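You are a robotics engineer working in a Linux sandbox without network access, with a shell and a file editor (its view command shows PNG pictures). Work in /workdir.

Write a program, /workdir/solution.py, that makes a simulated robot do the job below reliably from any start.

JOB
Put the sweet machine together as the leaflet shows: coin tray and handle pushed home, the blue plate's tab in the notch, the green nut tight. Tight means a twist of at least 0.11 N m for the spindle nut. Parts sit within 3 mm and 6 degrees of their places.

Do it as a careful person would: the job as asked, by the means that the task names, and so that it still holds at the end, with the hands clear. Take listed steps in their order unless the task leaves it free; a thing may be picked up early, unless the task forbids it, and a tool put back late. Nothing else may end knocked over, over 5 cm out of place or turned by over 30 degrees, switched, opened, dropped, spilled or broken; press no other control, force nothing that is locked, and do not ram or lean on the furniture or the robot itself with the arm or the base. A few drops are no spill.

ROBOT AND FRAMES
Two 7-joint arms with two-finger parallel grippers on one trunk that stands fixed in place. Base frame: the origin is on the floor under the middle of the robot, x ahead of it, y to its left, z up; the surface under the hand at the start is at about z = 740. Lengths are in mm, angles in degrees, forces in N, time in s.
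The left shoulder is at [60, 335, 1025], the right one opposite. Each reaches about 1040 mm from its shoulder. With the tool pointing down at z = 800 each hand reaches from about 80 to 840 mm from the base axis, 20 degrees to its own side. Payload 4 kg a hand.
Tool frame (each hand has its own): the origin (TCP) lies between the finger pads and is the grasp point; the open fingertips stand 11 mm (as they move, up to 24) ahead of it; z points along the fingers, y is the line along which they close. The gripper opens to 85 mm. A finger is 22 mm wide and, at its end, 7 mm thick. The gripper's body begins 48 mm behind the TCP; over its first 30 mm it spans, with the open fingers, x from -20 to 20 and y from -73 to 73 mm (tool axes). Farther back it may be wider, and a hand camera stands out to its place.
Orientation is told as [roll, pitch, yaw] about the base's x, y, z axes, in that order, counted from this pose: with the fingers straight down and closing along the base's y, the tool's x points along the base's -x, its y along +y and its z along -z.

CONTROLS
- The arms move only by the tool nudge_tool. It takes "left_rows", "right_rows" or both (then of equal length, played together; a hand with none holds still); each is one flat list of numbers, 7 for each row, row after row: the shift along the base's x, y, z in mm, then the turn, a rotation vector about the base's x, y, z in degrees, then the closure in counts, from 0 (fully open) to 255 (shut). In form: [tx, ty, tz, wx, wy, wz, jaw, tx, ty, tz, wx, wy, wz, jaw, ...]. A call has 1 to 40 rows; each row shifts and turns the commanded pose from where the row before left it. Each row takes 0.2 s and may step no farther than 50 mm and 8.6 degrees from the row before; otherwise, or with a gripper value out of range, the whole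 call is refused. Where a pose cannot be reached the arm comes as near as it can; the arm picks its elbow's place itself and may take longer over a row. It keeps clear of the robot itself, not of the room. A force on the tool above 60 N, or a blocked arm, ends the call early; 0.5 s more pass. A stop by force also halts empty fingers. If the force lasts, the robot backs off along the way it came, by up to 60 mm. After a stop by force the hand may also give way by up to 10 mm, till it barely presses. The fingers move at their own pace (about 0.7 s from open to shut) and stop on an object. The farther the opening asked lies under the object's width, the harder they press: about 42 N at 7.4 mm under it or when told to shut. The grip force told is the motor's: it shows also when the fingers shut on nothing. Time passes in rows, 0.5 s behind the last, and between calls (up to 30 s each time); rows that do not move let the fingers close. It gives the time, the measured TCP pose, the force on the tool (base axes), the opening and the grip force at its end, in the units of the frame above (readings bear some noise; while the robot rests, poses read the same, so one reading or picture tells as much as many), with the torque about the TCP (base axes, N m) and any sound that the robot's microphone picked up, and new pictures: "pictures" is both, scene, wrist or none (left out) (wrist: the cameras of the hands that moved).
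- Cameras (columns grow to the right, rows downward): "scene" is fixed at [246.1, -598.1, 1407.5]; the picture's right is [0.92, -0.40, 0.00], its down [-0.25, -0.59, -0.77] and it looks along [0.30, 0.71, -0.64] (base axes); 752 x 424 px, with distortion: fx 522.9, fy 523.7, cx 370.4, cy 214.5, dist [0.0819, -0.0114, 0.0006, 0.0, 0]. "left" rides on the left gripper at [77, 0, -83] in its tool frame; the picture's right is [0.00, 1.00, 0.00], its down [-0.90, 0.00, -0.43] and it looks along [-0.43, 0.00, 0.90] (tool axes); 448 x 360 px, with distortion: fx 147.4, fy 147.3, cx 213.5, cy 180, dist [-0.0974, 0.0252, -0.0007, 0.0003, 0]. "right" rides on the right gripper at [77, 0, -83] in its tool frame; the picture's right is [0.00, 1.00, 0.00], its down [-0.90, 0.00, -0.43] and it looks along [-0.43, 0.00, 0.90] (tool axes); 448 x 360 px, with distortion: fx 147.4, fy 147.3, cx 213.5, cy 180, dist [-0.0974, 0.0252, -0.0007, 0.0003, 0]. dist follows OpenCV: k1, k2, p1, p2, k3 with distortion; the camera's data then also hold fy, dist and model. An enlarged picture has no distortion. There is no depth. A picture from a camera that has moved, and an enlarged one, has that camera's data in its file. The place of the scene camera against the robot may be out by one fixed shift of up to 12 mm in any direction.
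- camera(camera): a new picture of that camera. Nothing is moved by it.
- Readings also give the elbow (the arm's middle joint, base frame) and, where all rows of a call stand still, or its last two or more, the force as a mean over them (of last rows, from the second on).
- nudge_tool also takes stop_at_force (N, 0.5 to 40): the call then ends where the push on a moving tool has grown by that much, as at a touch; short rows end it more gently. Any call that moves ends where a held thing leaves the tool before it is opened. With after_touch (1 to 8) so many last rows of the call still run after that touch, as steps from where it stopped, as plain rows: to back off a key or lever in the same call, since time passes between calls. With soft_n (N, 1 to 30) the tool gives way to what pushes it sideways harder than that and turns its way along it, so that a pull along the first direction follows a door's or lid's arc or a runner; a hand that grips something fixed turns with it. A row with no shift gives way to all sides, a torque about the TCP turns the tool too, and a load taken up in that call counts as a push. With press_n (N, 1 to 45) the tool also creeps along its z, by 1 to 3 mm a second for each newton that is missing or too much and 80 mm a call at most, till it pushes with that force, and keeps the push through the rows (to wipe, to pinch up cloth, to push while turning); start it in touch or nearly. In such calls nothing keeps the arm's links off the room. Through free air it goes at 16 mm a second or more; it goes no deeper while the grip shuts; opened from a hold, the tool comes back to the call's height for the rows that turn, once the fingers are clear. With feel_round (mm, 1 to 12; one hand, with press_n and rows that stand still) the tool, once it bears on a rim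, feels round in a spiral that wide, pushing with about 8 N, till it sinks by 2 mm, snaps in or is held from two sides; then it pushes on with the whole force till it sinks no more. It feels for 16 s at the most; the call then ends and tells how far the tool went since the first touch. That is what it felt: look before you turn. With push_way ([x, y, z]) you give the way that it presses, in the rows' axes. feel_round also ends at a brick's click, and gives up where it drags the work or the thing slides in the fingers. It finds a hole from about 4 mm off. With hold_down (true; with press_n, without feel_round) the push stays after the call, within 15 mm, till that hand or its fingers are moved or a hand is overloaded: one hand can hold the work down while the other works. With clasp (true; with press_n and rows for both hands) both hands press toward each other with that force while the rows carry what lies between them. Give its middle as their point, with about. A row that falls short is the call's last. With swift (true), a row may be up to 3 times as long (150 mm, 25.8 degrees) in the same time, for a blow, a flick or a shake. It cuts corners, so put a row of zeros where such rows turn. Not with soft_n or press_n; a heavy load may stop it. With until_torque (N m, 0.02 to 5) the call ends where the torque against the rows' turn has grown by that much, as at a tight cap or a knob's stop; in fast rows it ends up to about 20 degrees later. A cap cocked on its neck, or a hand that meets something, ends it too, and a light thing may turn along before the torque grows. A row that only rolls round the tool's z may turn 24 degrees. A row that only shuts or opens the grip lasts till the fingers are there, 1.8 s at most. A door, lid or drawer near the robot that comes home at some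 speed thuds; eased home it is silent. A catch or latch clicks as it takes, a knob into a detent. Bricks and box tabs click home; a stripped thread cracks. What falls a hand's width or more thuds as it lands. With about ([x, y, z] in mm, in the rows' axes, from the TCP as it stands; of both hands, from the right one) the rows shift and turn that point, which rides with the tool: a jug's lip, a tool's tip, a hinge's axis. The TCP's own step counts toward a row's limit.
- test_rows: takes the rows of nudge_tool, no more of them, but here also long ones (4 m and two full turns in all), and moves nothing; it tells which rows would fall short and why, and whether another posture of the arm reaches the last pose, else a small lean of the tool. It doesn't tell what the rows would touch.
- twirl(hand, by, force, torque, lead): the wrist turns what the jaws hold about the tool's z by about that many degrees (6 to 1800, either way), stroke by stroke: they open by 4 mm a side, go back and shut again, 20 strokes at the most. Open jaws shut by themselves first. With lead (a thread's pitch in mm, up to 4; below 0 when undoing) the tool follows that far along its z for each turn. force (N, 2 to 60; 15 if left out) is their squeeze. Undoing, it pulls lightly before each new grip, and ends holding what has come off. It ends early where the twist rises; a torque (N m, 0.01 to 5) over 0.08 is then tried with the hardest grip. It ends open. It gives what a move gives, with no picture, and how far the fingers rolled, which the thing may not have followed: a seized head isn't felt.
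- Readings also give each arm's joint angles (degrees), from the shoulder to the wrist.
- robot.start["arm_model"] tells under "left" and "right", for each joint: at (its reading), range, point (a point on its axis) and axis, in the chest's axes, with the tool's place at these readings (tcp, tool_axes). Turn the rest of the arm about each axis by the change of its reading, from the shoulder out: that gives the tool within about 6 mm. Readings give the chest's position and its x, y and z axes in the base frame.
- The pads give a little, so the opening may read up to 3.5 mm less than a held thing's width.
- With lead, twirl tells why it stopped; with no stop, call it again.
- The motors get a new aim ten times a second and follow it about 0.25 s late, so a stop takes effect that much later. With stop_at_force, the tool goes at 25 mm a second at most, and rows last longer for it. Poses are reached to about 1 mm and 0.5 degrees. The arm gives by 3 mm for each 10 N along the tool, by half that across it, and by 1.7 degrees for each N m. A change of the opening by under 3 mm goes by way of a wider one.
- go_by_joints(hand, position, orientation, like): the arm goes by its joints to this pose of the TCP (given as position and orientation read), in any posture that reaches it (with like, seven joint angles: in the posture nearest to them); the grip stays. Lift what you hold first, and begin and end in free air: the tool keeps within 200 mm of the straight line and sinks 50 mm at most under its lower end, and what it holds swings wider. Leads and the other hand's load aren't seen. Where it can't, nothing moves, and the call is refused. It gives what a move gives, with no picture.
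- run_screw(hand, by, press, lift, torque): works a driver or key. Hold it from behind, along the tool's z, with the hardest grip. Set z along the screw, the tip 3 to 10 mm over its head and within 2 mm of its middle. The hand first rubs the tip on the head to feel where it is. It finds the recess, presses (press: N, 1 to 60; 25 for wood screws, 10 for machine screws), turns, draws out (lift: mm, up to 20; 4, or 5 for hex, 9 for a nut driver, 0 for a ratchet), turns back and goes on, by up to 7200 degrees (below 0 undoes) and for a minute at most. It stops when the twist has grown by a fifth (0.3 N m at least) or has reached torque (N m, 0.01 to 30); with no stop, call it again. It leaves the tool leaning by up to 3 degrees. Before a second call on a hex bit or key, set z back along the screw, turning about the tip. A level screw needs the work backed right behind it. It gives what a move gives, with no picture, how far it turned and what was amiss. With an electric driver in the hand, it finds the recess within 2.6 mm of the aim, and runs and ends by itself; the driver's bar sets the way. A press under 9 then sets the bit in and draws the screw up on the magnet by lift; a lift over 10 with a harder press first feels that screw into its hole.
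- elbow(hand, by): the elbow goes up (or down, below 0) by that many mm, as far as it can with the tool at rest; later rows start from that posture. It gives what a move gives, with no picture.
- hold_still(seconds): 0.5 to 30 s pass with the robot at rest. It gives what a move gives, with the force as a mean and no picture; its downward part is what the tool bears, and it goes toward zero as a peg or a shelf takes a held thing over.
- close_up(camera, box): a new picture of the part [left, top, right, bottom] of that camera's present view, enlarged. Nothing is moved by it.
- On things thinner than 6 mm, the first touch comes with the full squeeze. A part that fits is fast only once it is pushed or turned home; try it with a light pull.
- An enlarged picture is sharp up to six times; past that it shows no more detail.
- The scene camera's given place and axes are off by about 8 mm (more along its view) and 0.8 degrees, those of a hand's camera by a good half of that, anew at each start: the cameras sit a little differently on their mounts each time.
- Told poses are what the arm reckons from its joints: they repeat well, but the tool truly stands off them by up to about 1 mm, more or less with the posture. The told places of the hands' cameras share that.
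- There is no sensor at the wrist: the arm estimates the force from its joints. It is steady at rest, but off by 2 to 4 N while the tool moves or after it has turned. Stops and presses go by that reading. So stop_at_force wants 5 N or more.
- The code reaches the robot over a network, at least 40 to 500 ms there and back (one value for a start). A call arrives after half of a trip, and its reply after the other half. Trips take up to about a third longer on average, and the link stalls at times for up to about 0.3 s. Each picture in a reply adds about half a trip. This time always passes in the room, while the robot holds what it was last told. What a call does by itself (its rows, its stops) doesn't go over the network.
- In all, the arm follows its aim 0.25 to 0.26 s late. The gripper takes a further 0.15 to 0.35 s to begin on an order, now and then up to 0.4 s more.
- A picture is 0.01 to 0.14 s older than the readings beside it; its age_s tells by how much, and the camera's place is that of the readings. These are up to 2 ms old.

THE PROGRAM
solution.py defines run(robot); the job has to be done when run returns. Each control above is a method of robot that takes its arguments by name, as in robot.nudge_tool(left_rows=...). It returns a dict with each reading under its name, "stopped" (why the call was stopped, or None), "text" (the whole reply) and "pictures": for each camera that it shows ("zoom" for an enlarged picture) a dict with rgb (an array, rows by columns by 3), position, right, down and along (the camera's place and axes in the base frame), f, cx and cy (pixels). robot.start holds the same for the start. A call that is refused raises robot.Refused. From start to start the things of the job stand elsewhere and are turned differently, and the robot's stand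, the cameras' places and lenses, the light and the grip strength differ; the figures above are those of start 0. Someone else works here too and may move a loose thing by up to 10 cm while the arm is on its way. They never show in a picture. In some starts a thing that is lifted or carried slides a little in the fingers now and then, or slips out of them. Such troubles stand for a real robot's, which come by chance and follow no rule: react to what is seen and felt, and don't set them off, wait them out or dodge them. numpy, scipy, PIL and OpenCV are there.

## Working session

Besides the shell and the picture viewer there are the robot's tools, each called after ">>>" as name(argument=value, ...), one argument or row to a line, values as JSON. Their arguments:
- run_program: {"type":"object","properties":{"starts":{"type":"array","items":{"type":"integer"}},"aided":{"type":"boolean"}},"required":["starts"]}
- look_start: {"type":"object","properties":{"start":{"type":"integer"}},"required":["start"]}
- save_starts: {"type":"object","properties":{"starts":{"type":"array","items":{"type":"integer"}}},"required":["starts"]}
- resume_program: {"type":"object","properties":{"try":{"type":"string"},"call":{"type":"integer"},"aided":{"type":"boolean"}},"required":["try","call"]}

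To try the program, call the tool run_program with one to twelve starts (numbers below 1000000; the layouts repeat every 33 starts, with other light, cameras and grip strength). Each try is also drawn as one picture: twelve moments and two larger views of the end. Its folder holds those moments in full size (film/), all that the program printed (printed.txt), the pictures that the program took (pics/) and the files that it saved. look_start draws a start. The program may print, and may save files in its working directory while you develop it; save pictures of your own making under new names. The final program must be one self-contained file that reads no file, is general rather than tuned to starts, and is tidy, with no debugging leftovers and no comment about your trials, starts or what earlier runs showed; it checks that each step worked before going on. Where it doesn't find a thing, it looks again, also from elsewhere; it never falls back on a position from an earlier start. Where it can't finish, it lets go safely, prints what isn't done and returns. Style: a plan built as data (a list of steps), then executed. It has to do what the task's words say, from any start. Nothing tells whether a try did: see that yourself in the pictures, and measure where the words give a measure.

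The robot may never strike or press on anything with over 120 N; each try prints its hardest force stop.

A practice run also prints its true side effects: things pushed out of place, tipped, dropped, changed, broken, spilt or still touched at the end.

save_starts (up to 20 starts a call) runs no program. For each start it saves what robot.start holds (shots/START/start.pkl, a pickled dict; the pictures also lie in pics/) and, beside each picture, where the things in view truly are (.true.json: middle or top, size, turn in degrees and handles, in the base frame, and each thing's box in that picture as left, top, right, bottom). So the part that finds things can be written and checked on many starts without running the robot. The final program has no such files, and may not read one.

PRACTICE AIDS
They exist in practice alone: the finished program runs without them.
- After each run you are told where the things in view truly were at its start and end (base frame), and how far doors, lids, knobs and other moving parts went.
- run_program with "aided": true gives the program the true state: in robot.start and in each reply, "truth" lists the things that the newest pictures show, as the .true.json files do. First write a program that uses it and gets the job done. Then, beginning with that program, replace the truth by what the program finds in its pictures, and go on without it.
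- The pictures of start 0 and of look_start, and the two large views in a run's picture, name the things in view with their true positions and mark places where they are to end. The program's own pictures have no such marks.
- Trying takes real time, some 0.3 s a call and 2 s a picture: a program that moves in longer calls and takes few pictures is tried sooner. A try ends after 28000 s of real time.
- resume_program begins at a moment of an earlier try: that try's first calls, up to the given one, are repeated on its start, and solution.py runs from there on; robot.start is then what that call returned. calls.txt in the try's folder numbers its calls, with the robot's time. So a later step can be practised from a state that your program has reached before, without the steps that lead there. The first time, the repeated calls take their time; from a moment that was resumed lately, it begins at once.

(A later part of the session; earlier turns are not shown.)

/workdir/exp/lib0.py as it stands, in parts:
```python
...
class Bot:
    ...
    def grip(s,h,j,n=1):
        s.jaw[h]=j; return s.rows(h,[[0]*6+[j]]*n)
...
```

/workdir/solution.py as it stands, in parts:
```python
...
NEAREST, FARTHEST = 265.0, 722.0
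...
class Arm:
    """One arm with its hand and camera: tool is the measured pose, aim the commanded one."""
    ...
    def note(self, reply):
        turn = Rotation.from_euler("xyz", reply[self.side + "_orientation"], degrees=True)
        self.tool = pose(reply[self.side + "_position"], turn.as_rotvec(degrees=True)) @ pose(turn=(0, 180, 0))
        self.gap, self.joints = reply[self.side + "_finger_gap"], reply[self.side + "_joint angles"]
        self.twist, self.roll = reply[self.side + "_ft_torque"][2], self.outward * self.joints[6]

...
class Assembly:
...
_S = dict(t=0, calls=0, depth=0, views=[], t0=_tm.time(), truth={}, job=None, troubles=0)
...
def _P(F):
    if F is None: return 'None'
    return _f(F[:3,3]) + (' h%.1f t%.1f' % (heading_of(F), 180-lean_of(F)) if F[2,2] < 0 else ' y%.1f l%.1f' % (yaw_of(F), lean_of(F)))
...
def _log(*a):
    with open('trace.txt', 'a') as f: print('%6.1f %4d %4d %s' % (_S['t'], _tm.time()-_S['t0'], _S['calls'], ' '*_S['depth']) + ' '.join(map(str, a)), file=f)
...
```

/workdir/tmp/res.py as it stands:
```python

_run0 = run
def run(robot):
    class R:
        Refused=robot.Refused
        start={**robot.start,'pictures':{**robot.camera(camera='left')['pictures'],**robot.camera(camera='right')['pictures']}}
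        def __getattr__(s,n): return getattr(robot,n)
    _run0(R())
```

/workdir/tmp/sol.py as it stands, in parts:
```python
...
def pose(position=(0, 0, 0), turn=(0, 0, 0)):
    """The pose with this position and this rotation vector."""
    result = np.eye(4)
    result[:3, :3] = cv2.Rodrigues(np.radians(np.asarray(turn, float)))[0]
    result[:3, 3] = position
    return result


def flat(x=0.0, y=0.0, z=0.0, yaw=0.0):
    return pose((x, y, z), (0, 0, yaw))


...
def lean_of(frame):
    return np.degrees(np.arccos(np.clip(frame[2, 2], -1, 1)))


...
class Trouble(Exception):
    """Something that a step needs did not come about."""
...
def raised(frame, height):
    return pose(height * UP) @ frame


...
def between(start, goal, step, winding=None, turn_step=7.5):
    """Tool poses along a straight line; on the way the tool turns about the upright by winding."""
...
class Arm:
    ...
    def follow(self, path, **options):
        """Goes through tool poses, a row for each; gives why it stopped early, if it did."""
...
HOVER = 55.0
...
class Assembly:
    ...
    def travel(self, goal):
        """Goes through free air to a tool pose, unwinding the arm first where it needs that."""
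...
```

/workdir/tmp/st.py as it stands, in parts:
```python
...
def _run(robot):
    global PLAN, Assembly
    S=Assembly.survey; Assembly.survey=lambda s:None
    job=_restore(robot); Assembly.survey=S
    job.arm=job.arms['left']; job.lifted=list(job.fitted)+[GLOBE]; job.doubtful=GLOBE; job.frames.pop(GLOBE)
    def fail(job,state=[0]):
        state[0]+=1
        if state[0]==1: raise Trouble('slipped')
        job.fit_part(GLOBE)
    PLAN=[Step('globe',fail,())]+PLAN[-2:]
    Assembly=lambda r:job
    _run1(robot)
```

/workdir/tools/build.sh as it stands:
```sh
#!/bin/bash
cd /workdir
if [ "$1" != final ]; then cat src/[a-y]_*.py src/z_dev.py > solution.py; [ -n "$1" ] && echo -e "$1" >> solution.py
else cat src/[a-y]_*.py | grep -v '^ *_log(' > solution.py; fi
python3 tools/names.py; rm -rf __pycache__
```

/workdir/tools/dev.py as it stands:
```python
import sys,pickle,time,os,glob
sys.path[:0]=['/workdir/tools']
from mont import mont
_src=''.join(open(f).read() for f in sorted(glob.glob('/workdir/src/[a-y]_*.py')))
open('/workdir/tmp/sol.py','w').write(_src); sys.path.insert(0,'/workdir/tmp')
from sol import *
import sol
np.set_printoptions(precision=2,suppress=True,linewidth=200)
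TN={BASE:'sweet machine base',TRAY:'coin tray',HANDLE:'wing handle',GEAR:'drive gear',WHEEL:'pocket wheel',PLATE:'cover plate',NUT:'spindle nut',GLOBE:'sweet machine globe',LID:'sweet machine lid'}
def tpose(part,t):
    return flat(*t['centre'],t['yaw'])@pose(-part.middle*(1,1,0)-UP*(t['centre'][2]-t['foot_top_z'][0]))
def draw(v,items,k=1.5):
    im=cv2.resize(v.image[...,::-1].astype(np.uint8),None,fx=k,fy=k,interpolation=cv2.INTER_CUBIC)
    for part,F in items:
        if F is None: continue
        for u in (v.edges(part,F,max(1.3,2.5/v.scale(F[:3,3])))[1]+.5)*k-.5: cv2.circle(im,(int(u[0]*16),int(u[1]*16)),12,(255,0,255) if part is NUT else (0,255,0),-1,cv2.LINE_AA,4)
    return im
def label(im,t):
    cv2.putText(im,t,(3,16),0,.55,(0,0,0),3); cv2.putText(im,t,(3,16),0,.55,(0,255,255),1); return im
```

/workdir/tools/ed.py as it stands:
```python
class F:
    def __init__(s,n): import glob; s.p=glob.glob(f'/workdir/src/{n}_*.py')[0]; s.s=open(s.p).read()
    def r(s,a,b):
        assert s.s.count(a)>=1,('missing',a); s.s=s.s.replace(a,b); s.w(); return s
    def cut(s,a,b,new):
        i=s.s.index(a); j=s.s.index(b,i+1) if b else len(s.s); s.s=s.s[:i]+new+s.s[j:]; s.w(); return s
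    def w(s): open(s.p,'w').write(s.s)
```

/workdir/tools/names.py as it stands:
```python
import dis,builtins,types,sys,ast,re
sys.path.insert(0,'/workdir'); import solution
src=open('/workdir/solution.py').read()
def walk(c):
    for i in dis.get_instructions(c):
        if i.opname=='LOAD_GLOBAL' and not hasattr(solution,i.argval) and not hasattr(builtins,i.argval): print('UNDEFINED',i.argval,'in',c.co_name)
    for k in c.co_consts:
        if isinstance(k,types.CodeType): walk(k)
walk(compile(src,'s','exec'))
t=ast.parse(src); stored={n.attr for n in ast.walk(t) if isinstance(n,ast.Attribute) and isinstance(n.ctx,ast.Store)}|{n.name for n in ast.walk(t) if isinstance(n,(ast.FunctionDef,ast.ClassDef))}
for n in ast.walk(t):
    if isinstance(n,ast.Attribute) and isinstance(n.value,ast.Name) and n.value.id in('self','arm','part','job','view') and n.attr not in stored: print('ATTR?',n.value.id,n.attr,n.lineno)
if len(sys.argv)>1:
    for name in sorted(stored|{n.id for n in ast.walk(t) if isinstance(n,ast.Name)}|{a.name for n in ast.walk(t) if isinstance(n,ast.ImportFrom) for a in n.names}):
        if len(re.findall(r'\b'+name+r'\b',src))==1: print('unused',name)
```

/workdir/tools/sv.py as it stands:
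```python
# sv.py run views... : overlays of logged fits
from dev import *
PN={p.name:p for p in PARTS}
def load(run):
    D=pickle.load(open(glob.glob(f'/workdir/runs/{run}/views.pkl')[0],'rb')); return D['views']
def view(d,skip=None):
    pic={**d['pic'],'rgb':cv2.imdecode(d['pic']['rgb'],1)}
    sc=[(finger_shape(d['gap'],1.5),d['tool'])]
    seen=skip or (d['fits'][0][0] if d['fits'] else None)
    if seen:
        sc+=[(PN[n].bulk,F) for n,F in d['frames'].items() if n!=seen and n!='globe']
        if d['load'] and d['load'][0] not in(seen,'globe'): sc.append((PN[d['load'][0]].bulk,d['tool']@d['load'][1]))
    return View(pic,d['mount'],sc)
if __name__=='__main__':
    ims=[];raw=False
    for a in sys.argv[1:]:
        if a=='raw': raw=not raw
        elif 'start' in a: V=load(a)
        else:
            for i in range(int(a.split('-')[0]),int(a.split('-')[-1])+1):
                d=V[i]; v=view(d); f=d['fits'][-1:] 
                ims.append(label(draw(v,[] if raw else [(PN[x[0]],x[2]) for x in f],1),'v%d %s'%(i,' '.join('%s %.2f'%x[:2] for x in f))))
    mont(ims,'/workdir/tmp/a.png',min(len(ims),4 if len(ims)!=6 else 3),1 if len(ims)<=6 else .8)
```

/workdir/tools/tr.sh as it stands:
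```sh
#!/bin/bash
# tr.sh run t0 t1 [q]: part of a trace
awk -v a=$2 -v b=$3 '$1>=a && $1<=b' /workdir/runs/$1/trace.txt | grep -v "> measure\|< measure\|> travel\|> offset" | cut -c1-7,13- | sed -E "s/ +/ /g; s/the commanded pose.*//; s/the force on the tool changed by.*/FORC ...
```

View /workdir/tmp/a.png

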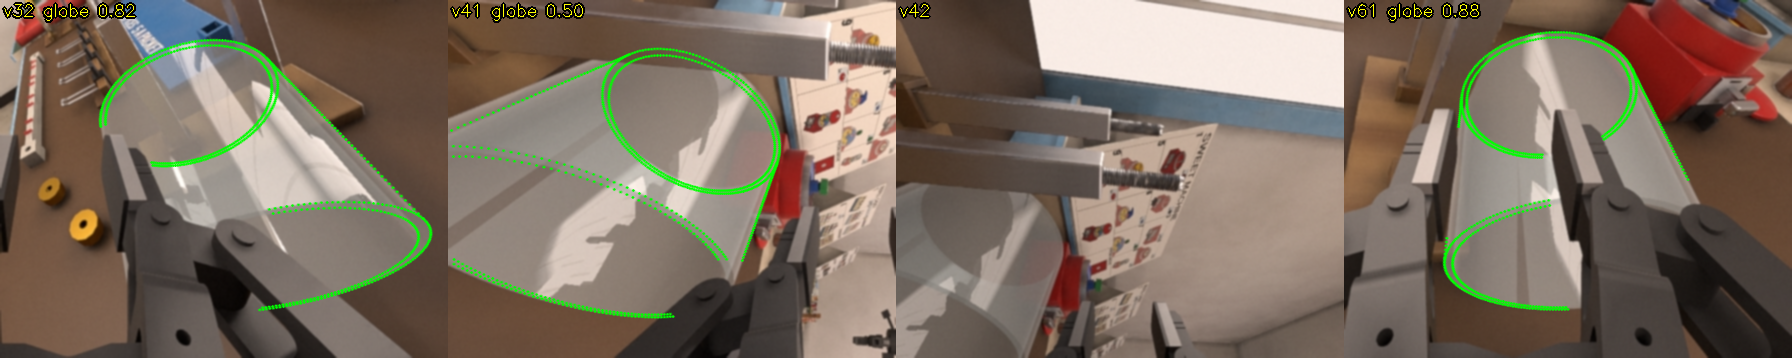

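```bash
cd /workdir; grep -h "row [0-9]* (" runs/04[3-9]*/trace.txt | grep -v "stop_at_force\|until_torque\|left the tool" | cut -c1-250 | head -5; cat > /tmp/e.py <<'EOF'
from ed import F
f=F('f')
f.r('''            self.travel(raised(self.frames[part] @ grasp.grip.tool, HOVER))
''','''            back = RUN_UP + 10 if lean_of(self.frames[part]) > 45 else 0
            self.travel(raised(self.frames[part] @ grasp.grip.tool @ flat(z=-back), HOVER))
''')
f.r("tool @ flat(z=-32))","tool @ flat(z=-RUN_UP))")
F('e').r("HOVER = 55.0","HOVER, RUN_UP = 55.0, 32.0")
F('d').r('''            self.follow(between(self.aim, pose(-4 * way) @ goal, 5) + [pose(-back * way) @ goal for back in (4, 2, 0, 0)])
''','''            run_up = [pose(-back * way) @ goal for back in (4, 2, 0, 0)]
            stopped = self.follow(between(self.aim, run_up[0], 5) + run_up)
            if stopped:
                raise Trouble(stopped)
''')
EOF
cd tools; PYTHONPATH=.:$PYTHONPATH python3 /tmp/e.py; cd ..; grep -c "out of reach" runs/04[3-9]*/trace.txt | grep -v ":0" | head; sed -n 1,40p src/z_dev.py | cut -c1-220
```

```text
# ---- development logging (not part of the final program)
import pickle as _pk, time as _tm, traceback as _tb
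_S = dict(t=0, calls=0, depth=0, views=[], t0=_tm.time(), truth={}, job=None, troubles=0)
_TN = {BASE:'sweet machine base',TRAY:'coin tray',HANDLE:'wing handle',GEAR:'drive gear',WHEEL:'pocket wheel',PLATE:'cover plate',NUT:'spindle nut',GLOBE:'sweet machine globe',LID:'sweet machine lid'}
def _f(a, n=1): return '[' + ' '.join('%.*f' % (n, x) for x in np.ravel(a)) + ']'
def _P(F):
    if F is None: return 'None'
    return _f(F[:3,3]) + (' h%.1f t%.1f' % (heading_of(F), 180-lean_of(F)) if F[2,2] < 0 else ' y%.1f l%.1f' % (yaw_of(F), lean_of(F)))
def _s(a):
    if isinstance(a, Part): return a.name
    if isinstance(a, Arm): return a.side
    if isinstance(a, np.ndarray): return _P(a) if a.shape == (4,4) else _f(a) if a.size < 13 else 'arr'
    if isinstance(a, float): return '%.2f' % a
    if isinstance(a, Stand): return 'Stand(%.1f %s %s)' % (a.cost, _P(a.frame), _s(a.blockers))
    if isinstance(a, (list, tuple)): return '(' + ','.join(map(_s, a)) + ')' if len(a) < 8 else 'list%d' % len(a)
    return str(a)[:90] if isinstance(a, (str, int, type(None), np.bool_)) else '.'
def _log(*a):
    with open('trace.txt', 'a') as f: print('%6.1f %4d %4d %s' % (_S['t'], _tm.time()-_S['t0'], _S['calls'], ' '*_S['depth']) + ' '.join(map(str, a)), file=f)
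def _wrap(cls, name):
    fn = getattr(cls, name)
    def w(self, *a, **k):
        _log('>', name, *map(_s, a)); _S['depth'] += 1
        try: r = fn(self, *a, **k)
        except Trouble as e:
            if not hasattr(e, 'seen'): e.seen = 1; _log('TROUBLE', e); _S['troubles'] += 1
            raise
        finally: _S['depth'] -= 1
        if r is not None: _log('<', name, _s(r))
        if name == 'measure_load':
            d = self.load.held @ self.load.grasp.grip.tool; _log('  HELD', self.load.part.name, _f(self.load.held[:3,3]-inverse(self.load.grasp.grip.tool)[:3,3], 2), _f(turn_of(d)))
        return r
    setattr(cls, name, w)
for _n in [n for n in vars(Assembly) if not n.startswith('_') and n not in ('use','checked','view_of','place','route','fitting_grasp','search','tool_at','seat','way_to','over_nut','sunk','loose')]: _wrap(Assembly, _n)
_wrap(Layout, 'best_stand'); _wrap(Arm, 'unwind')
PLAN = [st._replace(action=getattr(Assembly, st.action.__name__)) for st in PLAN]
_vi = View.__init__
def _vinit(self, picture, mount, screens=()):
    _vi(self, picture, mount, screens); self.n = len(_S['views']); j = _S['job']
```

```bash
cd /workdir; cat > /tmp/e.py <<'EOF'
from ed import F
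d=F('d')
d.r('''            stopped = self.follow(between(self.aim, run_up[0], 5) + run_up)
            if stopped:
''','''            stopped = self.follow(between(self.aim, run_up[0], 5) + run_up)
            if stopped not in (None, FELL_SHORT):
''')
d.r('''return reply["stopped"] or "the arm fell short"''','''return reply["stopped"] or FELL_SHORT''')
d.r('''NEAREST, FARTHEST = 265.0, 722.0
''','''NEAREST, FARTHEST = 265.0, 722.0
FELL_SHORT = "the arm fell short"
''')
EOF
cd tools; PYTHONPATH=.:$PYTHONPATH python3 /tmp/e.py; cd ..; sed -i "s/job.doubtful=GLOBE;/job.doubtful=GLOBE; job.lost=[GLOBE];/" tmp/st.py; tools/build.sh; (echo "_run1=_run"; cat tmp/st.py tmp/res.py) >> solution.py; python3 -c "import solution"
```

```text
(no output)
```

>>> resume_program(
  try="049_start83",
  call=350,
  aided=true,
)

```text
start 83: the program ran to its end; ended at 790 s after 92 calls; force stops 0; side effects: none; picture: runs/051_start83/film.png
truly, at the start (base frame, mm): sweet machine base middle [704.0, 117.0, 813.0], turned -86.0 degrees; coin tray middle [553.0, 65.0, 753.0], turned -85.0 degrees; wing handle middle [588.0, 167.0, 748.0], turned -103.0 degrees; drive gear middle [429.0, 282.0, 749.0], turned 33.0 degrees; pocket wheel middle [549.0, 294.0, 751.0], turned -39.0 degrees; cover plate middle [500.0, -45.0, 747.0], turned -167.0 degrees; sweet machine globe middle [706.0, 298.0, 790.0], turned -100.0 degrees; sweet machine lid middle [705.0, -43.0, 761.0], turned -86.0 degrees; spindle nut middle [494.0, 142.0, 748.0], turned -63.0 degrees; square post middle [590.0, 430.0, 841.0], turned -90.0 degrees; brass thumb nut middle [485.0, 400.0, 748.0], turned 90.0 degrees; square post middle [670.0, 430.0, 841.0], turned -90.0 degrees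; brass thumb nut middle [450.0, 460.0, 748.0], turned 90.0 degrees; small soy sauce bottle middle [635.0, -210.0, 801.0], turned 3.0 degrees; bottle cap middle [532.0, -230.0, 749.0], turned 90.0 degrees; small cooking oil bottle middle [635.0, -285.0, 801.0], turned -16.0 degrees
truly, at the end (base frame, mm): sweet machine base middle [704.0, 117.0, 813.0], turned -86.0 degrees; coin tray middle [681.0, 115.0, 758.0], turned -86.0 degrees; wing handle middle [633.0, 112.0, 792.0], turned -86.0 degrees; drive gear middle [712.0, 118.0, 824.0], turned -1.0 degrees; pocket wheel middle [712.0, 117.0, 844.0], turned -86.0 degrees; cover plate middle [731.0, 118.0, 862.0], turned -89.0 degrees; sweet machine globe middle [713.0, 117.0, 897.0], turned 51.0 degrees; sweet machine lid middle [712.0, 118.0, 960.0], turned -81.0 degrees; spindle nut middle [713.0, 117.0, 878.0], turned -41.0 degrees; square post middle [590.0, 430.0, 841.0], turned -90.0 degrees; brass thumb nut middle [485.0, 400.0, 748.0], turned 90.0 degrees; square post middle [670.0, 430.0, 841.0], turned -90.0 degrees; bottle cap middle [544.0, -410.0, 749.0], turned 90.0 degrees; bottle cap middle [532.0, -350.0, 749.0], turned 90.0 degrees; bottle caddy middle [660.0, -480.0, 775.0], turned -90.0 degrees; post block middle [630.0, 430.0, 754.0], turned -90.0 degrees
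globe: slipped
The sweet machine is put together.
t 790.3 real 129 views 20
```

```bash
cd /workdir; cat > tmp/drop.py <<'EOF'

# ---- practice only: lets go of carried parts at random, to exercise the recovery
_D = dict(done=[], on=False, rng=None)
_tr = Assembly.travel
def _travel(self, goal):
    if _D['rng'] is None: _D['rng'] = np.random.default_rng(int(abs(self.arms['left'].bracket[:3,3].sum())*1e4) + int(self.robot.start['pictures']['left']['rgb'].sum()) + SEED)
    _D['on'] = bool(self.load) and self.load.part not in _D['done'] and self.load.part.name in DROP
    if _D['on']: _D['done'].append(self.load.part)
    try: return _tr(self, goal)
    finally: _D['on'] = False
Assembly.travel = _travel
_fo = Arm.follow
def _follow(self, path, **o):
    if not _D['on']: return _fo(self, path, **o)
    _D['on'] = False
    k = int(_D['rng'].integers(2, min(len(path), 15) + 1)); key = self.side + '_rows'
    rows = np.reshape(self.rows(self.aim, path[:k])[key], (-1, 7)); rows[-2:, 6] = int(3 * (85 - self.gap - 12))
    self.note(self.robot.nudge_tool(**{key: rows.ravel().tolist()})); self.aim = self.tool
    _log('LETGO', _S['job'].load.part.name, _P(self.tool)); _fo(self, [self.aim])
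    return 'the held thing left the tool'
Arm.follow = _follow
EOF
tools/build.sh; (echo "SEED=0; DROP=[p.name for p in PARTS[1:]]"; cat tmp/drop.py) >> solution.py; python3 -c "import solution"
```

```text
(no output)
```

>>> run_program(
  starts=[99,100,101,102,103,104,105,106],
  aided=true,
)

```text
start 99: the program ran to its end; ended at 1074 s after 655 calls; force stops 0; side effects: none; picture: runs/052_start99/film.png
truly, at the start (base frame, mm): sweet machine base middle [608.0, -18.0, 813.0], turned -98.0 degrees; coin tray middle [410.0, -74.0, 753.0], turned -112.0 degrees; wing handle middle [452.0, 34.0, 748.0], turned -26.0 degrees; drive gear middle [385.0, 124.0, 749.0], turned -126.0 degrees; pocket wheel middle [512.0, 133.0, 751.0], turned -75.0 degrees; cover plate middle [510.0, -204.0, 747.0], turned -109.0 degrees; sweet machine globe middle [656.0, 162.0, 790.0], turned -91.0 degrees; sweet machine lid middle [636.0, -172.0, 761.0], turned -178.0 degrees; spindle nut middle [427.0, -208.0, 748.0], turned -76.0 degrees; square post middle [540.0, 280.0, 841.0], turned -90.0 degrees; square post middle [620.0, 280.0, 841.0], turned -90.0 degrees; brass thumb nut middle [435.0, 250.0, 748.0], turned 90.0 degrees; brass thumb nut middle [400.0, 310.0, 748.0], turned 90.0 degrees; post block middle [580.0, 280.0, 754.0], turned -90.0 degrees; small soy sauce bottle middle [585.0, -360.0, 801.0], turned 3.0 degrees; bottle cap middle [482.0, -380.0, 749.0], turned 90.0 degrees
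truly, at the end (base frame, mm): sweet machine base middle [608.0, -18.0, 813.0], turned -98.0 degrees; coin tray middle [585.0, -14.0, 758.0], turned -98.0 degrees; wing handle middle [538.0, -8.0, 792.0], turned -97.0 degrees; drive gear middle [618.0, -18.0, 824.0], turned -147.0 degrees; pocket wheel middle [618.0, -19.0, 844.0], turned -98.0 degrees; cover plate middle [635.0, -22.0, 862.0], turned -100.0 degrees; sweet machine globe middle [617.0, -20.0, 897.0], turned -96.0 degrees; sweet machine lid middle [618.0, -20.0, 960.0], turned 177.0 degrees; spindle nut middle [617.0, -19.0, 878.0], turned -97.0 degrees; peg hook middle [467.0, 517.0, 769.0], turned -90.0 degrees; peg hook middle [467.0, 451.0, 769.0], turned -90.0 degrees; small cooking oil bottle middle [585.0, -435.0, 801.0], turned -16.0 degrees; bottle cap middle [482.0, -500.0, 749.0], turned 90.0 degrees; peg hook middle [467.0, 583.0, 769.0], turned -90.0 degrees; bottle cap middle [494.0, -440.0, 749.0], turned 90.0 degrees; hook rest middle [495.0, 550.0, 754.0], turned -90.0 degrees
make room in front of the base: the wing handle is not firm in the fingers
push the coin tray home: the coin tray is not firm in the fingers
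put the drive gear on the spindle: the drive gear is not firm in the fingers
put the pocket wheel on the spindle: the pocket wheel is not firm in the fingers
put the cover plate on, its tab in the notch: the cover plate is not firm in the fingers
put the nut on the spindle: the spindle nut is not firm in the fingers
put the globe on: the globe is not firm in the fingers
put the lid on: the lid is not firm in the fingers
The sweet machine is put together.
t 1073.9 real 1106 views 177

start 100: the program ran to its end; ended at 1702 s after 807 calls; force stops 0; side effects: none; picture: runs/052_start100/film.png
truly, at the start (base frame, mm): sweet machine base middle [648.0, -26.0, 813.0], turned 98.0 degrees; coin tray middle [398.0, -127.0, 753.0], turned -93.0 degrees; wing handle middle [368.0, 6.0, 748.0], turned 43.0 degrees; drive gear middle [472.0, -3.0, 749.0], turned -165.0 degrees; pocket wheel middle [472.0, 141.0, 751.0], turned 110.0 degrees; cover plate middle [427.0, -257.0, 747.0], turned -33.0 degrees; sweet machine globe middle [665.0, 152.0, 790.0], turned -94.0 degrees; sweet machine lid middle [641.0, -196.0, 761.0], turned -90.0 degrees; spindle nut middle [501.0, -84.0, 748.0], turned 152.0 degrees; square post middle [540.0, 280.0, 841.0], turned -90.0 degrees; square post middle [620.0, 280.0, 841.0], turned -90.0 degrees; brass thumb nut middle [435.0, 250.0, 748.0], turned 90.0 degrees; brass thumb nut middle [400.0, 310.0, 748.0], turned 90.0 degrees; post block middle [580.0, 280.0, 754.0], turned -90.0 degrees; peg hook middle [467.0, 451.0, 769.0], turned -90.0 degrees; small soy sauce bottle middle [585.0, -360.0, 801.0], turned 3.0 degrees
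truly, at the end (base frame, mm): sweet machine base middle [643.0, -48.0, 813.0], turned -145.0 degrees; coin tray middle [629.0, -29.0, 758.0], turned -145.0 degrees; wing handle middle [603.0, 10.0, 792.0], turned -145.0 degrees; drive gear middle [648.0, -55.0, 824.0], turned -165.0 degrees; pocket wheel middle [648.0, -55.0, 844.0], turned -144.0 degrees; cover plate middle [658.0, -71.0, 862.0], turned -147.0 degrees; sweet machine globe middle [648.0, -55.0, 897.0], turned -108.0 degrees; sweet machine lid middle [648.0, -55.0, 960.0], turned -73.0 degrees; spindle nut middle [648.0, -55.0, 878.0], turned -100.0 degrees; peg hook middle [467.0, 517.0, 769.0], turned -90.0 degrees; peg hook middle [467.0, 451.0, 769.0], turned -90.0 degrees; small cooking oil bottle middle [585.0, -435.0, 801.0], turned -16.0 degrees; bottle cap middle [482.0, -500.0, 749.0], turned 90.0 degrees; peg hook middle [467.0, 583.0, 769.0], turned -90.0 degrees; bottle cap middle [494.0, -440.0, 749.0], turned 90.0 degrees; hook rest middle [495.0, 550.0, 754.0], turned -90.0 degrees
make room in front of the base: the drive gear is not firm in the fingers
make room in front of the base: the globe is not firm in the fingers
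push the coin tray home: the coin tray is not firm in the fingers
push the wing handle home: the wing handle is not firm in the fingers
push the wing handle home: the base is not where it was
put the pocket wheel on the spindle: the pocket wheel is not firm in the fingers
put the cover plate on, its tab in the notch: the cover plate is not firm in the fingers
put the cover plate on, its tab in the notch: the cover plate does not sit right
put the nut on the spindle: the spindle nut is not firm in the fingers
put the lid on: the lid is not firm in the fingers
The sweet machine is put together.
t 1701.6 real 1516 views 227

start 101: the program ran to its end; ended at 678 s after 431 calls; force stops 0; side effects: none; picture: runs/052_start101/film.png
truly, at the start (base frame, mm): sweet machine base middle [749.0, 89.0, 813.0], turned 90.0 degrees; coin tray middle [492.0, 77.0, 753.0], turned 108.0 degrees; wing handle middle [626.0, -48.0, 748.0], turned -74.0 degrees; drive gear middle [457.0, 289.0, 749.0], turned 114.0 degrees; pocket wheel middle [590.0, 236.0, 751.0], turned -99.0 degrees; cover plate middle [515.0, -40.0, 747.0], turned 10.0 degrees; sweet machine globe middle [767.0, 262.0, 790.0], turned -93.0 degrees; sweet machine lid middle [735.0, -114.0, 761.0], turned -176.0 degrees; spindle nut middle [611.0, 47.0, 748.0], turned -60.0 degrees; square post middle [640.0, 380.0, 841.0], turned -90.0 degrees; square post middle [720.0, 380.0, 841.0], turned -90.0 degrees; brass thumb nut middle [500.0, 410.0, 748.0], turned 90.0 degrees; brass thumb nut middle [535.0, 350.0, 748.0], turned 90.0 degrees; small soy sauce bottle middle [685.0, -260.0, 801.0], turned 3.0 degrees; bottle cap middle [582.0, -280.0, 749.0], turned 90.0 degrees;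 peg hook middle [567.0, 551.0, 769.0], turned -90.0 degrees
truly, at the end (base frame, mm): sweet machine base middle [681.0, 124.0, 813.0], turned -62.0 degrees; coin tray middle [661.0, 114.0, 758.0], turned -62.0 degrees; wing handle middle [619.0, 90.0, 792.0], turned -62.0 degrees; drive gear middle [535.0, 239.0, 757.0], turned 111.0 degrees; pocket wheel middle [590.0, 236.0, 751.0], turned -99.0 degrees; cover plate middle [515.0, -40.0, 747.0], turned 10.0 degrees; sweet machine globe middle [767.0, 262.0, 790.0], turned -93.0 degrees; sweet machine lid middle [735.0, -114.0, 761.0], turned -176.0 degrees; spindle nut middle [585.0, -60.0, 754.0], turned -38.0 degrees; square post middle [640.0, 380.0, 841.0], turned -90.0 degrees; brass thumb nut middle [500.0, 410.0, 748.0], turned 90.0 degrees; peg hook middle [567.0, 551.0, 769.0], turned -90.0 degrees; bottle cap middle [594.0, -460.0, 749.0], turned 90.0 degrees; bottle cap middle [582.0, -400.0, 749.0], turned 90.0 degrees; peg hook middle [567.0, 617.0, 769.0], turned -90.0 degrees; brass thumb nut middle [535.0, 350.0, 748.0], turned 90.0 degrees
make room in front of the base: the spindle nut is not firm in the fingers
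push the coin tray home: the coin tray is not firm in the fingers
push the wing handle home: the wing handle is not firm in the fingers
put the drive gear on the spindle: the drive gear is not firm in the fingers
put the drive gear on the spindle: the drive gear is not where it was
put the drive gear on the spindle: the drive gear is not where it was
put the drive gear on the spindle: the drive gear is not where it was
put the drive gear on the spindle: the drive gear is not where it was
put the drive gear on the spindle: the drive gear is not where it was
Not done: put the drive gear on the spindle; put the pocket wheel on the spindle; put the cover plate on, its tab in the notch; put the nut on the spindle; tighten the nut; see that the wing handle is still home; put the globe on; put the lid on; take the hands away
t 677.6 real 899 views 175

start 102: the program ran to its end; ended at 981 s after 574 calls; force stops 0; side effects: none; picture: runs/052_start102/film.png
truly, at the start (base frame, mm): sweet machine base middle [680.0, -71.0, 813.0], turned -97.0 degrees; coin tray middle [415.0, -207.0, 753.0], turned 92.0 degrees; wing handle middle [500.0, -116.0, 748.0], turned 106.0 degrees; drive gear middle [441.0, 32.0, 749.0], turned -1.0 degrees; pocket wheel middle [543.0, 87.0, 751.0], turned -83.0 degrees; cover plate middle [536.0, -218.0, 747.0], turned -122.0 degrees; sweet machine globe middle [697.0, 104.0, 790.0], turned -76.0 degrees; sweet machine lid middle [694.0, -242.0, 761.0], turned -96.0 degrees; spindle nut middle [430.0, -283.0, 748.0], turned 54.0 degrees; square post middle [590.0, 230.0, 841.0], turned -90.0 degrees; square post middle [670.0, 230.0, 841.0], turned -90.0 degrees; brass thumb nut middle [485.0, 200.0, 748.0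], turned 90.0 degrees; post block middle [630.0, 230.0, 754.0], turned -90.0 degrees; brass thumb nut middle [450.0, 260.0, 748.0], turned 90.0 degrees; small soy sauce bottle middle [635.0, -410.0, 801.0], turned 3.0 degrees; bottle cap middle [532.0, -430.0, 749.0], turned 90.0 degrees
truly, at the end (base frame, mm): sweet machine base middle [680.0, -71.0, 813.0], turned -97.0 degrees; coin tray middle [657.0, -66.0, 758.0], turned -97.0 degrees; wing handle middle [610.0, -62.0, 792.0], turned -97.0 degrees; drive gear middle [689.0, -72.0, 824.0], turned -12.0 degrees; pocket wheel middle [689.0, -71.0, 844.0], turned -97.0 degrees; cover plate middle [650.0, -164.0, 748.0], turned -20.0 degrees; sweet machine globe middle [697.0, 104.0, 790.0], turned -76.0 degrees; sweet machine lid middle [694.0, -242.0, 761.0], turned -96.0 degrees; spindle nut middle [430.0, -283.0, 748.0], turned 54.0 degrees; peg hook middle [517.0, 467.0, 769.0], turned -90.0 degrees; peg hook middle [517.0, 533.0, 769.0], turned -90.0 degrees; hook bar middle [422.0, 500.0, 753.0], turned -90.0 degrees; peg hook middle [517.0, 401.0, 769.0], turned -90.0 degrees; hook rest middle [545.0, 500.0, 754.0], turned -90.0 degrees; bottle cap middle [544.0, -490.0, 749.0], turned 90.0 degrees; bottle cap middle [532.0, -550.0, 749.0], turned 90.0 degrees
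make room in front of the base: the wing handle is not firm in the fingers
push the coin tray home: the coin tray is not firm in the fingers
put the drive gear on the spindle: the drive gear is not firm in the fingers
put the pocket wheel on the spindle: the pocket wheel is not firm in the fingers
put the pocket wheel on the spindle: the pocket wheel is not firm in the fingers
put the cover plate on, its tab in the notch: the cover plate is not firm in the fingers
put the cover plate on, its tab in the notch: the cover plate is not where it was
put the cover plate on, its tab in the notch: the cover plate is not where it was
put the cover plate on, its tab in the notch: the cover plate is not where it was
put the cover plate on, its tab in the notch: the cover plate is not where it was
put the cover plate on, its tab in the notch: the cover plate is not where it was
Not done: put the cover plate on, its tab in the notch; put the nut on the spindle; tighten the nut; see that the wing handle is still home; put the globe on; put the lid on; take the hands away
t 980.9 real 1092 views 227

start 103: the program ran to its end; ended at 1069 s after 670 calls; force stops 0; side effects: sweets wheel on the floor; picture: runs/052_start103/film.png
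truly, at the start (base frame, mm): sweet machine base middle [747.0, 25.0, 813.0], turned -113.0 degrees; coin tray middle [485.0, -69.0, 753.0], turned 34.0 degrees; wing handle middle [584.0, -15.0, 748.0], turned 113.0 degrees; drive gear middle [529.0, 57.0, 749.0], turned 5.0 degrees; pocket wheel middle [589.0, 194.0, 751.0], turned -93.0 degrees; cover plate middle [571.0, -208.0, 747.0], turned 136.0 degrees; sweet machine globe middle [733.0, 216.0, 790.0], turned -88.0 degrees; sweet machine lid middle [725.0, -138.0, 761.0], turned -90.0 degrees; spindle nut middle [600.0, -91.0, 748.0], turned -94.0 degrees; square post middle [640.0, 330.0, 841.0], turned -90.0 degrees; brass thumb nut middle [535.0, 300.0, 748.0], turned 90.0 degrees; brass thumb nut middle [500.0, 360.0, 748.0], turned 90.0 degrees; bottle cap middle [582.0, -330.0, 749.0], turned 90.0 degrees; small soy sauce bottle middle [685.0, -310.0, 801.0], turned 3.0 degrees; square post middle [720.0, 330.0, 841.0], turned -90.0 degrees; bottle cap middle [594.0, -390.0, 749.0], turned 90.0 degrees
truly, at the end (base frame, mm): sweet machine base middle [673.0, 44.0, 813.0], turned -118.0 degrees; coin tray middle [652.0, 53.0, 758.0], turned -118.0 degrees; wing handle middle [610.0, 77.0, 792.0], turned -118.0 degrees; drive gear middle [681.0, 39.0, 824.0], turned 27.0 degrees; pocket wheel middle [1093.0, -85.0, 46.0], turned 163.0 degrees; cover plate middle [571.0, -208.0, 747.0], turned 136.0 degrees; sweet machine globe middle [733.0, 216.0, 790.0], turned -88.0 degrees; sweet machine lid middle [725.0, -138.0, 761.0], turned -90.0 degrees; spindle nut middle [600.0, -91.0, 748.0], turned -94.0 degrees; peg hook middle [567.0, 501.0, 769.0], turned -90.0 degrees; peg hook middle [567.0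, 567.0, 769.0], turned -90.0 degrees; hook bar middle [472.0, 600.0, 753.0], turned -90.0 degrees; bottle cap middle [582.0, -450.0, 749.0], turned 90.0 degrees; bottle cap middle [594.0, -510.0, 749.0], turned 90.0 degrees; brass thumb nut middle [500.0, 360.0, 748.0], turned 90.0 degrees; square post middle [640.0, 330.0, 841.0], turned -90.0 degrees
make room in front of the base: the drive gear is not firm in the fingers
push the coin tray home: the coin tray is not firm in the fingers
bring the spindle within reach: the wing handle is not firm in the fingers
push the wing handle home: the wing handle is not to be seen in its place
put the drive gear on the spindle: the drive gear is not firm in the fingers
put the pocket wheel on the spindle: the pocket wheel is not firm in the fingers
put the pocket wheel on the spindle: found no pocket wheel
put the pocket wheel on the spindle: found no pocket wheel
put the pocket wheel on the spindle: found no pocket wheel
put the pocket wheel on the spindle: found no pocket wheel
put the pocket wheel on the spindle: found no pocket wheel
Not done: put the pocket wheel on the spindle; put the cover plate on, its tab in the notch; put the nut on the spindle; tighten the nut; see that the wing handle is still home; put the globe on; put the lid on; take the hands away
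t 1069.3 real 1275 views 236

start 104: the program ran to its end; ended at 1098 s after 506 calls; force stops 0; side effects: none; picture: runs/052_start104/film.png
truly, at the start (base frame, mm): sweet machine base middle [622.0, -80.0, 813.0], turned -176.0 degrees; coin tray middle [475.0, -112.0, 753.0], turned -75.0 degrees; wing handle middle [372.0, -50.0, 748.0], turned 39.0 degrees; drive gear middle [357.0, 134.0, 749.0], turned -136.0 degrees; pocket wheel middle [480.0, 18.0, 751.0], turned -177.0 degrees; cover plate middle [471.0, -223.0, 747.0], turned -95.0 degrees; sweet machine globe middle [653.0, 108.0, 790.0], turned -77.0 degrees; sweet machine lid middle [629.0, -241.0, 761.0], turned -83.0 degrees; spindle nut middle [387.0, -224.0, 748.0], turned 56.0 degrees; square post middle [540.0, 230.0, 841.0], turned -90.0 degrees; small soy sauce bottle middle [585.0, -410.0, 801.0], turned 3.0 degrees; square post middle [620.0, 230.0, 841.0], turned -90.0 degrees; brass thumb nut middle [435.0, 200.0, 748.0], turned 90.0 degrees; small fish sauce bottle middle [660.0, -410.0, 801.0], turned 10.0 degrees; bottle cap middle [482.0, -430.0, 749.0], turned 90.0 degrees; brass thumb nut middle [400.0, 260.0, 748.0], turned 90.0 degrees
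truly, at the end (base frame, mm): sweet machine base middle [616.0, -70.0, 813.0], turned -88.0 degrees; coin tray middle [593.0, -73.0, 758.0], turned -88.0 degrees; wing handle middle [545.0, -73.0, 792.0], turned -88.0 degrees; drive gear middle [625.0, -71.0, 824.0], turned -138.0 degrees; pocket wheel middle [500.0, -75.0, 782.0], turned 152.0 degrees; cover plate middle [471.0, -223.0, 747.0], turned -95.0 degrees; sweet machine globe middle [653.0, 108.0, 790.0], turned -77.0 degrees; sweet machine lid middle [629.0, -241.0, 761.0], turned -83.0 degrees; spindle nut middle [387.0, -224.0, 748.0], turned 56.0 degrees; peg hook middle [467.0, 467.0, 769.0], turned -90.0 degrees; peg hook middle [467.0, 533.0, 769.0], turned -90.0 degrees; small cooking oil bottle middle [585.0, -485.0, 801.0], turned -16.0 degrees; peg hook middle [467.0, 401.0, 769.0], turned -90.0 degrees; hook rest middle [495.0, 500.0, 754.0], turned -90.0 degrees; bottle cap middle [494.0, -490.0, 749.0], turned 90.0 degrees; small soy sauce bottle middle [585.0, -410.0, 801.0], turned 3.0 degrees
push the coin tray home: the coin tray is not firm in the fingers
push the wing handle home: the wing handle is not firm in the fingers
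put the drive gear on the spindle: the drive gear is not firm in the fingers
put the pocket wheel on the spindle: the pocket wheel is not firm in the fingers
put the pocket wheel on the spindle: found no pocket wheel
put the pocket wheel on the spindle: found no pocket wheel
put the pocket wheel on the spindle: found no pocket wheel
put the pocket wheel on the spindle: found no pocket wheel
put the pocket wheel on the spindle: found no pocket wheel
Not done: put the pocket wheel on the spindle; put the cover plate on, its tab in the notch; put the nut on the spindle; tighten the nut; see that the wing handle is still home; put the globe on; put the lid on; take the hands away
t 1097.8 real 1216 views 189

start 105: the program ran to its end; ended at 1232 s after 509 calls; force stops 0; side effects: none; picture: runs/052_start105/film.png
truly, at the start (base frame, mm): sweet machine base middle [556.0, -40.0, 813.0], turned 81.0 degrees; coin tray middle [395.0, -100.0, 753.0], turned 145.0 degrees; wing handle middle [435.0, 91.0, 748.0], turned -171.0 degrees; drive gear middle [393.0, 30.0, 749.0], turned -90.0 degrees; pocket wheel middle [454.0, 191.0, 751.0], turned -41.0 degrees; cover plate middle [706.0, 11.0, 747.0], turned -92.0 degrees; sweet machine globe middle [636.0, 158.0, 790.0], turned -61.0 degrees; sweet machine lid middle [640.0, -199.0, 762.0], turned -2.0 degrees; spindle nut middle [331.0, 54.0, 748.0], turned -177.0 degrees; square post middle [540.0, 330.0, 841.0], turned -90.0 degrees; small soy sauce bottle middle [585.0, -310.0, 801.0], turned 3.0 degrees; square post middle [620.0, 330.0, 841.0], turned -90.0 degrees; bottle cap middle [482.0, -330.0, 749.0], turned 90.0 degrees; brass thumb nut middle [435.0, 300.0, 748.0], turned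 90.0 degrees; small fish sauce bottle middle [660.0, -310.0, 801.0], turned 10.0 degrees; small cooking oil bottle middle [585.0, -385.0, 801.0], turned -16.0 degrees
truly, at the end (base frame, mm): sweet machine base middle [533.0, -43.0, 813.0], turned -47.0 degrees; coin tray middle [516.0, -57.0, 758.0], turned -47.0 degrees; wing handle middle [481.0, -90.0, 792.0], turned -47.0 degrees; drive gear middle [517.0, -31.0, 833.0], turned 16.0 degrees; pocket wheel middle [454.0, 191.0, 751.0], turned -41.0 degrees; cover plate middle [706.0, 11.0, 747.0], turned -92.0 degrees; sweet machine globe middle [636.0, 158.0, 790.0], turned -61.0 degrees; sweet machine lid middle [640.0, -199.0, 762.0], turned -2.0 degrees; spindle nut middle [331.0, 54.0, 748.0], turned -177.0 degrees; peg hook middle [467.0, 501.0, 769.0], turned -90.0 degrees; square post middle [540.0, 330.0, 841.0], turned -90.0 degrees; peg hook middle [467.0, 567.0, 769.0], turned -90.0 degrees; bottle cap middle [494.0, -510.0, 749.0], turned 90.0 degrees; bottle cap middle [482.0, -450.0, 749.0], turned 90.0 degrees; small cooking oil bottle middle [585.0, -385.0, 801.0], turned -16.0 degrees; bottle cap middle [494.0, -390.0, 749.0], turned 90.0 degrees
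push the coin tray home: the coin tray is not firm in the fingers
push the wing handle home: the wing handle is not firm in the fingers
put the drive gear on the spindle: the drive gear is not firm in the fingers
put the drive gear on the spindle: found no drive gear
put the drive gear on the spindle: found no drive gear
put the drive gear on the spindle: found no drive gear
put the drive gear on the spindle: found no drive gear
put the drive gear on the spindle: found no drive gear
Not done: put the drive gear on the spindle; put the pocket wheel on the spindle; put the cover plate on, its tab in the notch; put the nut on the spindle; tighten the nut; see that the wing handle is still home; put the globe on; put the lid on; take the hands away
t 1232.3 real 1674 views 218

start 106: the program ran to its end; ended at 776 s after 436 calls; force stops 0; side effects: none; picture: runs/052_start106/film.png
truly, at the start (base frame, mm): sweet machine base middle [675.0, -70.0, 813.0], turned -90.0 degrees; coin tray middle [460.0, -16.0, 753.0], turned -171.0 degrees; wing handle middle [572.0, -177.0, 748.0], turned -87.0 degrees; drive gear middle [407.0, 112.0, 749.0], turned -3.0 degrees; pocket wheel middle [520.0, 109.0, 751.0], turned -95.0 degrees; cover plate middle [554.0, -274.0, 747.0], turned 75.0 degrees; sweet machine globe middle [700.0, 101.0, 790.0], turned 27.0 degrees; sweet machine lid middle [693.0, -247.0, 761.0], turned -92.0 degrees; spindle nut middle [503.0, -142.0, 748.0], turned -74.0 degrees; square post middle [590.0, 230.0, 841.0], turned -90.0 degrees; small soy sauce bottle middle [635.0, -410.0, 801.0], turned 3.0 degrees; bottle cap middle [532.0, -430.0, 749.0], turned 90.0 degrees; brass thumb nut middle [485.0, 200.0,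 748.0], turned 90.0 degrees; brass thumb nut middle [450.0, 260.0, 748.0], turned 90.0 degrees; square post middle [670.0, 230.0, 841.0], turned -90.0 degrees; small fish sauce bottle middle [710.0, -410.0, 801.0], turned 10.0 degrees
truly, at the end (base frame, mm): sweet machine base middle [675.0, -70.0, 813.0], turned -90.0 degrees; coin tray middle [652.0, -70.0, 758.0], turned -90.0 degrees; wing handle middle [605.0, -70.0, 792.0], turned -89.0 degrees; drive gear middle [685.0, -70.0, 824.0], turned -5.0 degrees; pocket wheel middle [586.0, 61.0, 751.0], turned 88.0 degrees; cover plate middle [554.0, -274.0, 747.0], turned 75.0 degrees; sweet machine globe middle [700.0, 102.0, 790.0], turned 27.0 degrees; sweet machine lid middle [693.0, -247.0, 761.0], turned -92.0 degrees; spindle nut middle [503.0, -142.0, 748.0], turned -74.0 degrees; peg hook middle [517.0, 467.0, 769.0], turned -90.0 degrees; peg hook middle [517.0, 533.0, 769.0], turned -90.0 degrees; hook bar middle [422.0, 500.0, 753.0], turned -90.0 degrees; peg hook middle [517.0, 401.0, 769.0], turned -90.0 degrees; bottle cap middle [544.0, -490.0, 749.0], turned 90.0 degrees; hook rest middle [545.0, 500.0, 754.0], turned -90.0 degrees; bottle cap middle [532.0, -550.0, 749.0], turned 90.0 degrees
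push the coin tray home: the coin tray is not firm in the fingers
push the wing handle home: the wing handle is not firm in the fingers
put the drive gear on the spindle: the drive gear is not firm in the fingers
put the pocket wheel on the spindle: the pocket wheel is not firm in the fingers
put the pocket wheel on the spindle: found no pocket wheel
put the pocket wheel on the spindle: the pocket wheel is not firm in the fingers
put the pocket wheel on the spindle: the pocket wheel is not firm in the fingers
put the pocket wheel on the spindle: the pocket wheel is not firm in the fingers
put the pocket wheel on the spindle: the pocket wheel is not firm in the fingers
Not done: put the pocket wheel on the spindle; put the cover plate on, its tab in the notch; put the nut on the spindle; tighten the nut; see that the wing handle is still home; put the globe on; put the lid on; take the hands away
t 776.3 real 941 views 159
```

```bash
cd /workdir; for s in 101:gear 102:plate 103:wheel 104:wheel 105:gear 106:wheel; do r=runs/052_start${s%:*}/trace.txt; p=${s#*:}; grep LETGO $r | tail -1 | cut -c1-100 | tr -s ' '; t=$(grep LETGO $r | tail -1 | awk '{print $1}'); awk -v t=$t '$1>t' $r | grep "FIT.* $p " | sort -k8 -r | head -2 | tr -s ' '; done; for s in 99 100 101 102 103 104 105 106; do awk '/LETGO/{p=$5; if($6 !~ /^\[/) p=p" "$6; n=1} n&&/> take/{k=1} k&&/FIT/&&index($0,p){printf "%s:%s  ", p, $(NF-1); n=0;k=0}' runs/052_start$s/trace.txt; echo; done
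```

```text
 444.4 536 271 LETGO drive gear [549.8 232.6 815.3] h-61.3 t0.1
 533.5 681 331 FIT v124 drive gear 0.76 [538.1 236.5 740.0] y-5.6 l0.0 n3 TRUE d[3.2 -2.6] y111 l17 z738
 566.6 736 356 FIT v137 drive gear 0.75 [536.6 239.2 740.0] y-4.6 l0.0 n3 TRUE d[1.8 0.1] y111 l17 z738
 665.5 712 369 LETGO cover plate [680.5 -129.8 938.2] h82.9 t0.3
 893.0 1013 522 FIT v202 cover plate 0.78 [654.3 -148.7 740.0] y159.8 l0.0 n3 TRUE d[-2.2 -2.3] y-20 l171 z732
 718.4 793 407 FIT v141 cover plate 0.77 [654.2 -148.9 740.0] y159.8 l0.0 n3 TRUE d[-2.2 -2.5] y-20 l171 z732
 743.7 891 468 LETGO pocket wheel [616.8 36.8 945.2] h2.6 t20.0
 964.1 1188 611 FIT v216 pocket wheel 0.54 [480.8 330.1 760.4] y-22.5 l28.5 n3 TRUE d[-612.1 415.0] y163 l90 z-19
 964.1 1183 611 FIT v216 pocket wheel 0.51 [477.3 335.5 748.2] y-36.9 l13.3 n3 TRUE d[-615.7 420.4] y163 l90 z-19
 622.0 624 296 LETGO pocket wheel [529.6 -72.2 917.6] h62.5 t0.4
 784.3 854 377 FIT v133 pocket wheel 0.55 [506.1 -73.3 769.7] y-29.4 l35.0 n3 TRUE d[6.2 1.7] y152 l48 z728
1073.5 1207 498 FIT v188 pocket wheel 0.54 [508.0 -73.6 767.5] y-22.5 l29.2 n3 TRUE d[8.0 1.3] y152 l48 z728
 419.1 497 250 LETGO drive gear [515.9 -62.3 945.9] h73.3 t0.0
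1079.0 1509 474 FIT v204 drive gear 1.20 [484.7 342.3 745.1] y-18.8 l4.7 n3 TRUE d[-32.2 373.2] y16 l136 z800
1079.0 1507 474 FIT v204 drive gear 1.18 [484.7 341.8 745.3] y-16.4 l9.5 n1 TRUE d[-32.2 372.8] y16 l136 z800
 477.9 556 277 LETGO pocket wheel [620.3 -56.9 936.5] h58.8 t0.1
 612.5 745 359 FIT v132 pocket wheel 0.97 [588.3 62.4 750.8] y-1.9 l0.2 n3 TRUE d[2.4 1.4] y88 l180 z740
 612.5 750 359 FIT v132 pocket wheel 0.97 [588.3 62.4 750.6] y-1.9 l0.3 n3 TRUE d[2.4 1.4] y88 l180 z740
wing handle:l0  coin tray:l0  drive gear:l0  pocket wheel:l0  cover plate:l0  spindle nut:l0  globe:l0  lid:l0  
globe:l0  coin tray:l0  wing handle:l0  pocket wheel:l0  cover plate:l0  spindle nut:l90  lid:l0  
coin tray:l0  wing handle:l0  drive gear:l17  
coin tray:l0  drive gear:l0  pocket wheel:l0  cover plate:l171  
coin tray:l0  wing handle:l0  
coin tray:l0  wing handle:l0  drive gear:l0  
coin tray:l0  wing handle:l0  
coin tray:l0  wing handle:l0  drive gear:l0  pocket wheel:l180  
```

```bash
cd /workdir; python3 tools/sv.py raw 052_start101 124 052_start102 141 052_start104 133 052_start106 132 052_start105 $(grep -A12 LETGO runs/052_start105/trace.txt | grep "FIT.*gear" | tail -1 | awk '{print substr($5,2)}') $(awk '$1>419' runs/052_start105/trace.txt | grep -m1 "FIT.*gear" | awk '{print substr($5,2)}') raw 204; tools/tr.sh 052_start100 0 2000 | grep -B9 "TROUBLE the base\|TROUBLE the cover plate does" | grep -v "^[0-9. ]* [<>]" | cut -c1-170;  tools/tr.sh 052_start103 0 2000 | grep -B9 "TROUBLE the wing handle is not to" | grep -v "^[0-9. ]* [<>]" | cut -c1-170
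```

```text
 668.5 314 . n r 5 [-1.6 -0.3 0.7] -> [474.7 10 797.2] [-0.2 -0.1 -148.4] e [0.3 -0 0.7] F [0 0 -2] Tz -0.03 g 61.9 0 
 671.1 315 . n r 8 [-0.3 0 -32.7] {saf14} -> [474.7 9.9 764.1] [-0.2 -0.1 -148.3] e [0.3 -0.1 -0.4] F [1 0 2] Tz -0.05 g 61.9 0 
 673.7 316 . n r 1 [0 0 0] -> [473.9 10.5 764.5] [-0.3 -0.1 -148.3] e [-0.5 0.5 -0] F [1 0 0] Tz -0.12 g 43.9 21 
 675.6 317 . n r 5 [0 0 12] -> [475.1 10.1 776.1] [-0.2 -0.1 -148.4] e [0.7 0.1 -0.4] F [0 0 0] Tz -0.24 g 43.9 21 
 680.6 319 . n r 18 [120.7 10.8 78.1] -> [595.2 20.2 854.7] [0 0.1 -55.4] e [0.1 -0.6 0.1] F [1 -1 1] Tz -0.37 g 43.9 21 
 680.6 320 FIT v104 base 0.64 [648.6 -56.1 739.8] y-145.3 l0 n3 TRUE d[0.4 -0.7] y-145 l0 z740
 680.6 322 FIT v106 base 0.60 [648.5 -56.2 739.8] y34.4 l0 n3 TRUE d[10.6 -15.6] y-145 l0 z740
 680.6 322 TROUBLE the base is not where it was
--
1073.5 524 FIT v167 base 1.16 [648.6 -55.7 739.8] y-145.1 l0 n3 TRUE d[0.4 -0.4] y-145 l0 z740
1073.5 525 FIT v168 cover plate 1.00 [648.7 -55.9 855.2] y-139 l1.2 n1 TRUE d[0.9 0] y-139 l4 z854
1073.5 525 SEATING cover plate 1.00 False
1073.5 525 VERIFY cover plate [0 0.1 0.2] [1.2 0.3 6.1] 1.4
1073.5 525 TROUBLE the cover plate does not sit right
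 571.8 347 FIT v114 base 1.01 [681.8 39.4 740.5] y-118.7 l0 n3 TRUE d[1 -0.3] y-118 l0 z740
 571.8 348 FIT v115 wing handle 0.26 [610.7 78.6 785] y-118.7 l0 n1 TRUE d[17.6 -9.4] y-125 l0 z740
 571.8 349 FIT v116 wing handle 0.54 [598.1 85 785] y-118.7 l0 n1 TRUE d[5.1 -2.9] y-125 l0 z740
 571.8 349 FIT v116 wing handle 0.28 [609.4 79.3 785] y-118.7 l0 n1 TRUE d[16.3 -8.7] y-125 l0 z740
 571.8 349 FIT v116 wing handle 0.54 [598.1 85.1 785] y-118.7 l0 n1 TRUE d[5 -2.9] y-125 l0 z740
 571.8 349 FIT v116 wing handle 0.57 [595.7 86.4 785] y-118.7 l0 n1 TRUE d[2.6 -1.6] y-125 l0 z740
 571.8 349 SEATING wing handle 0.57 False
 571.8 349 TROUBLE the wing handle is not to be seen in its place
```

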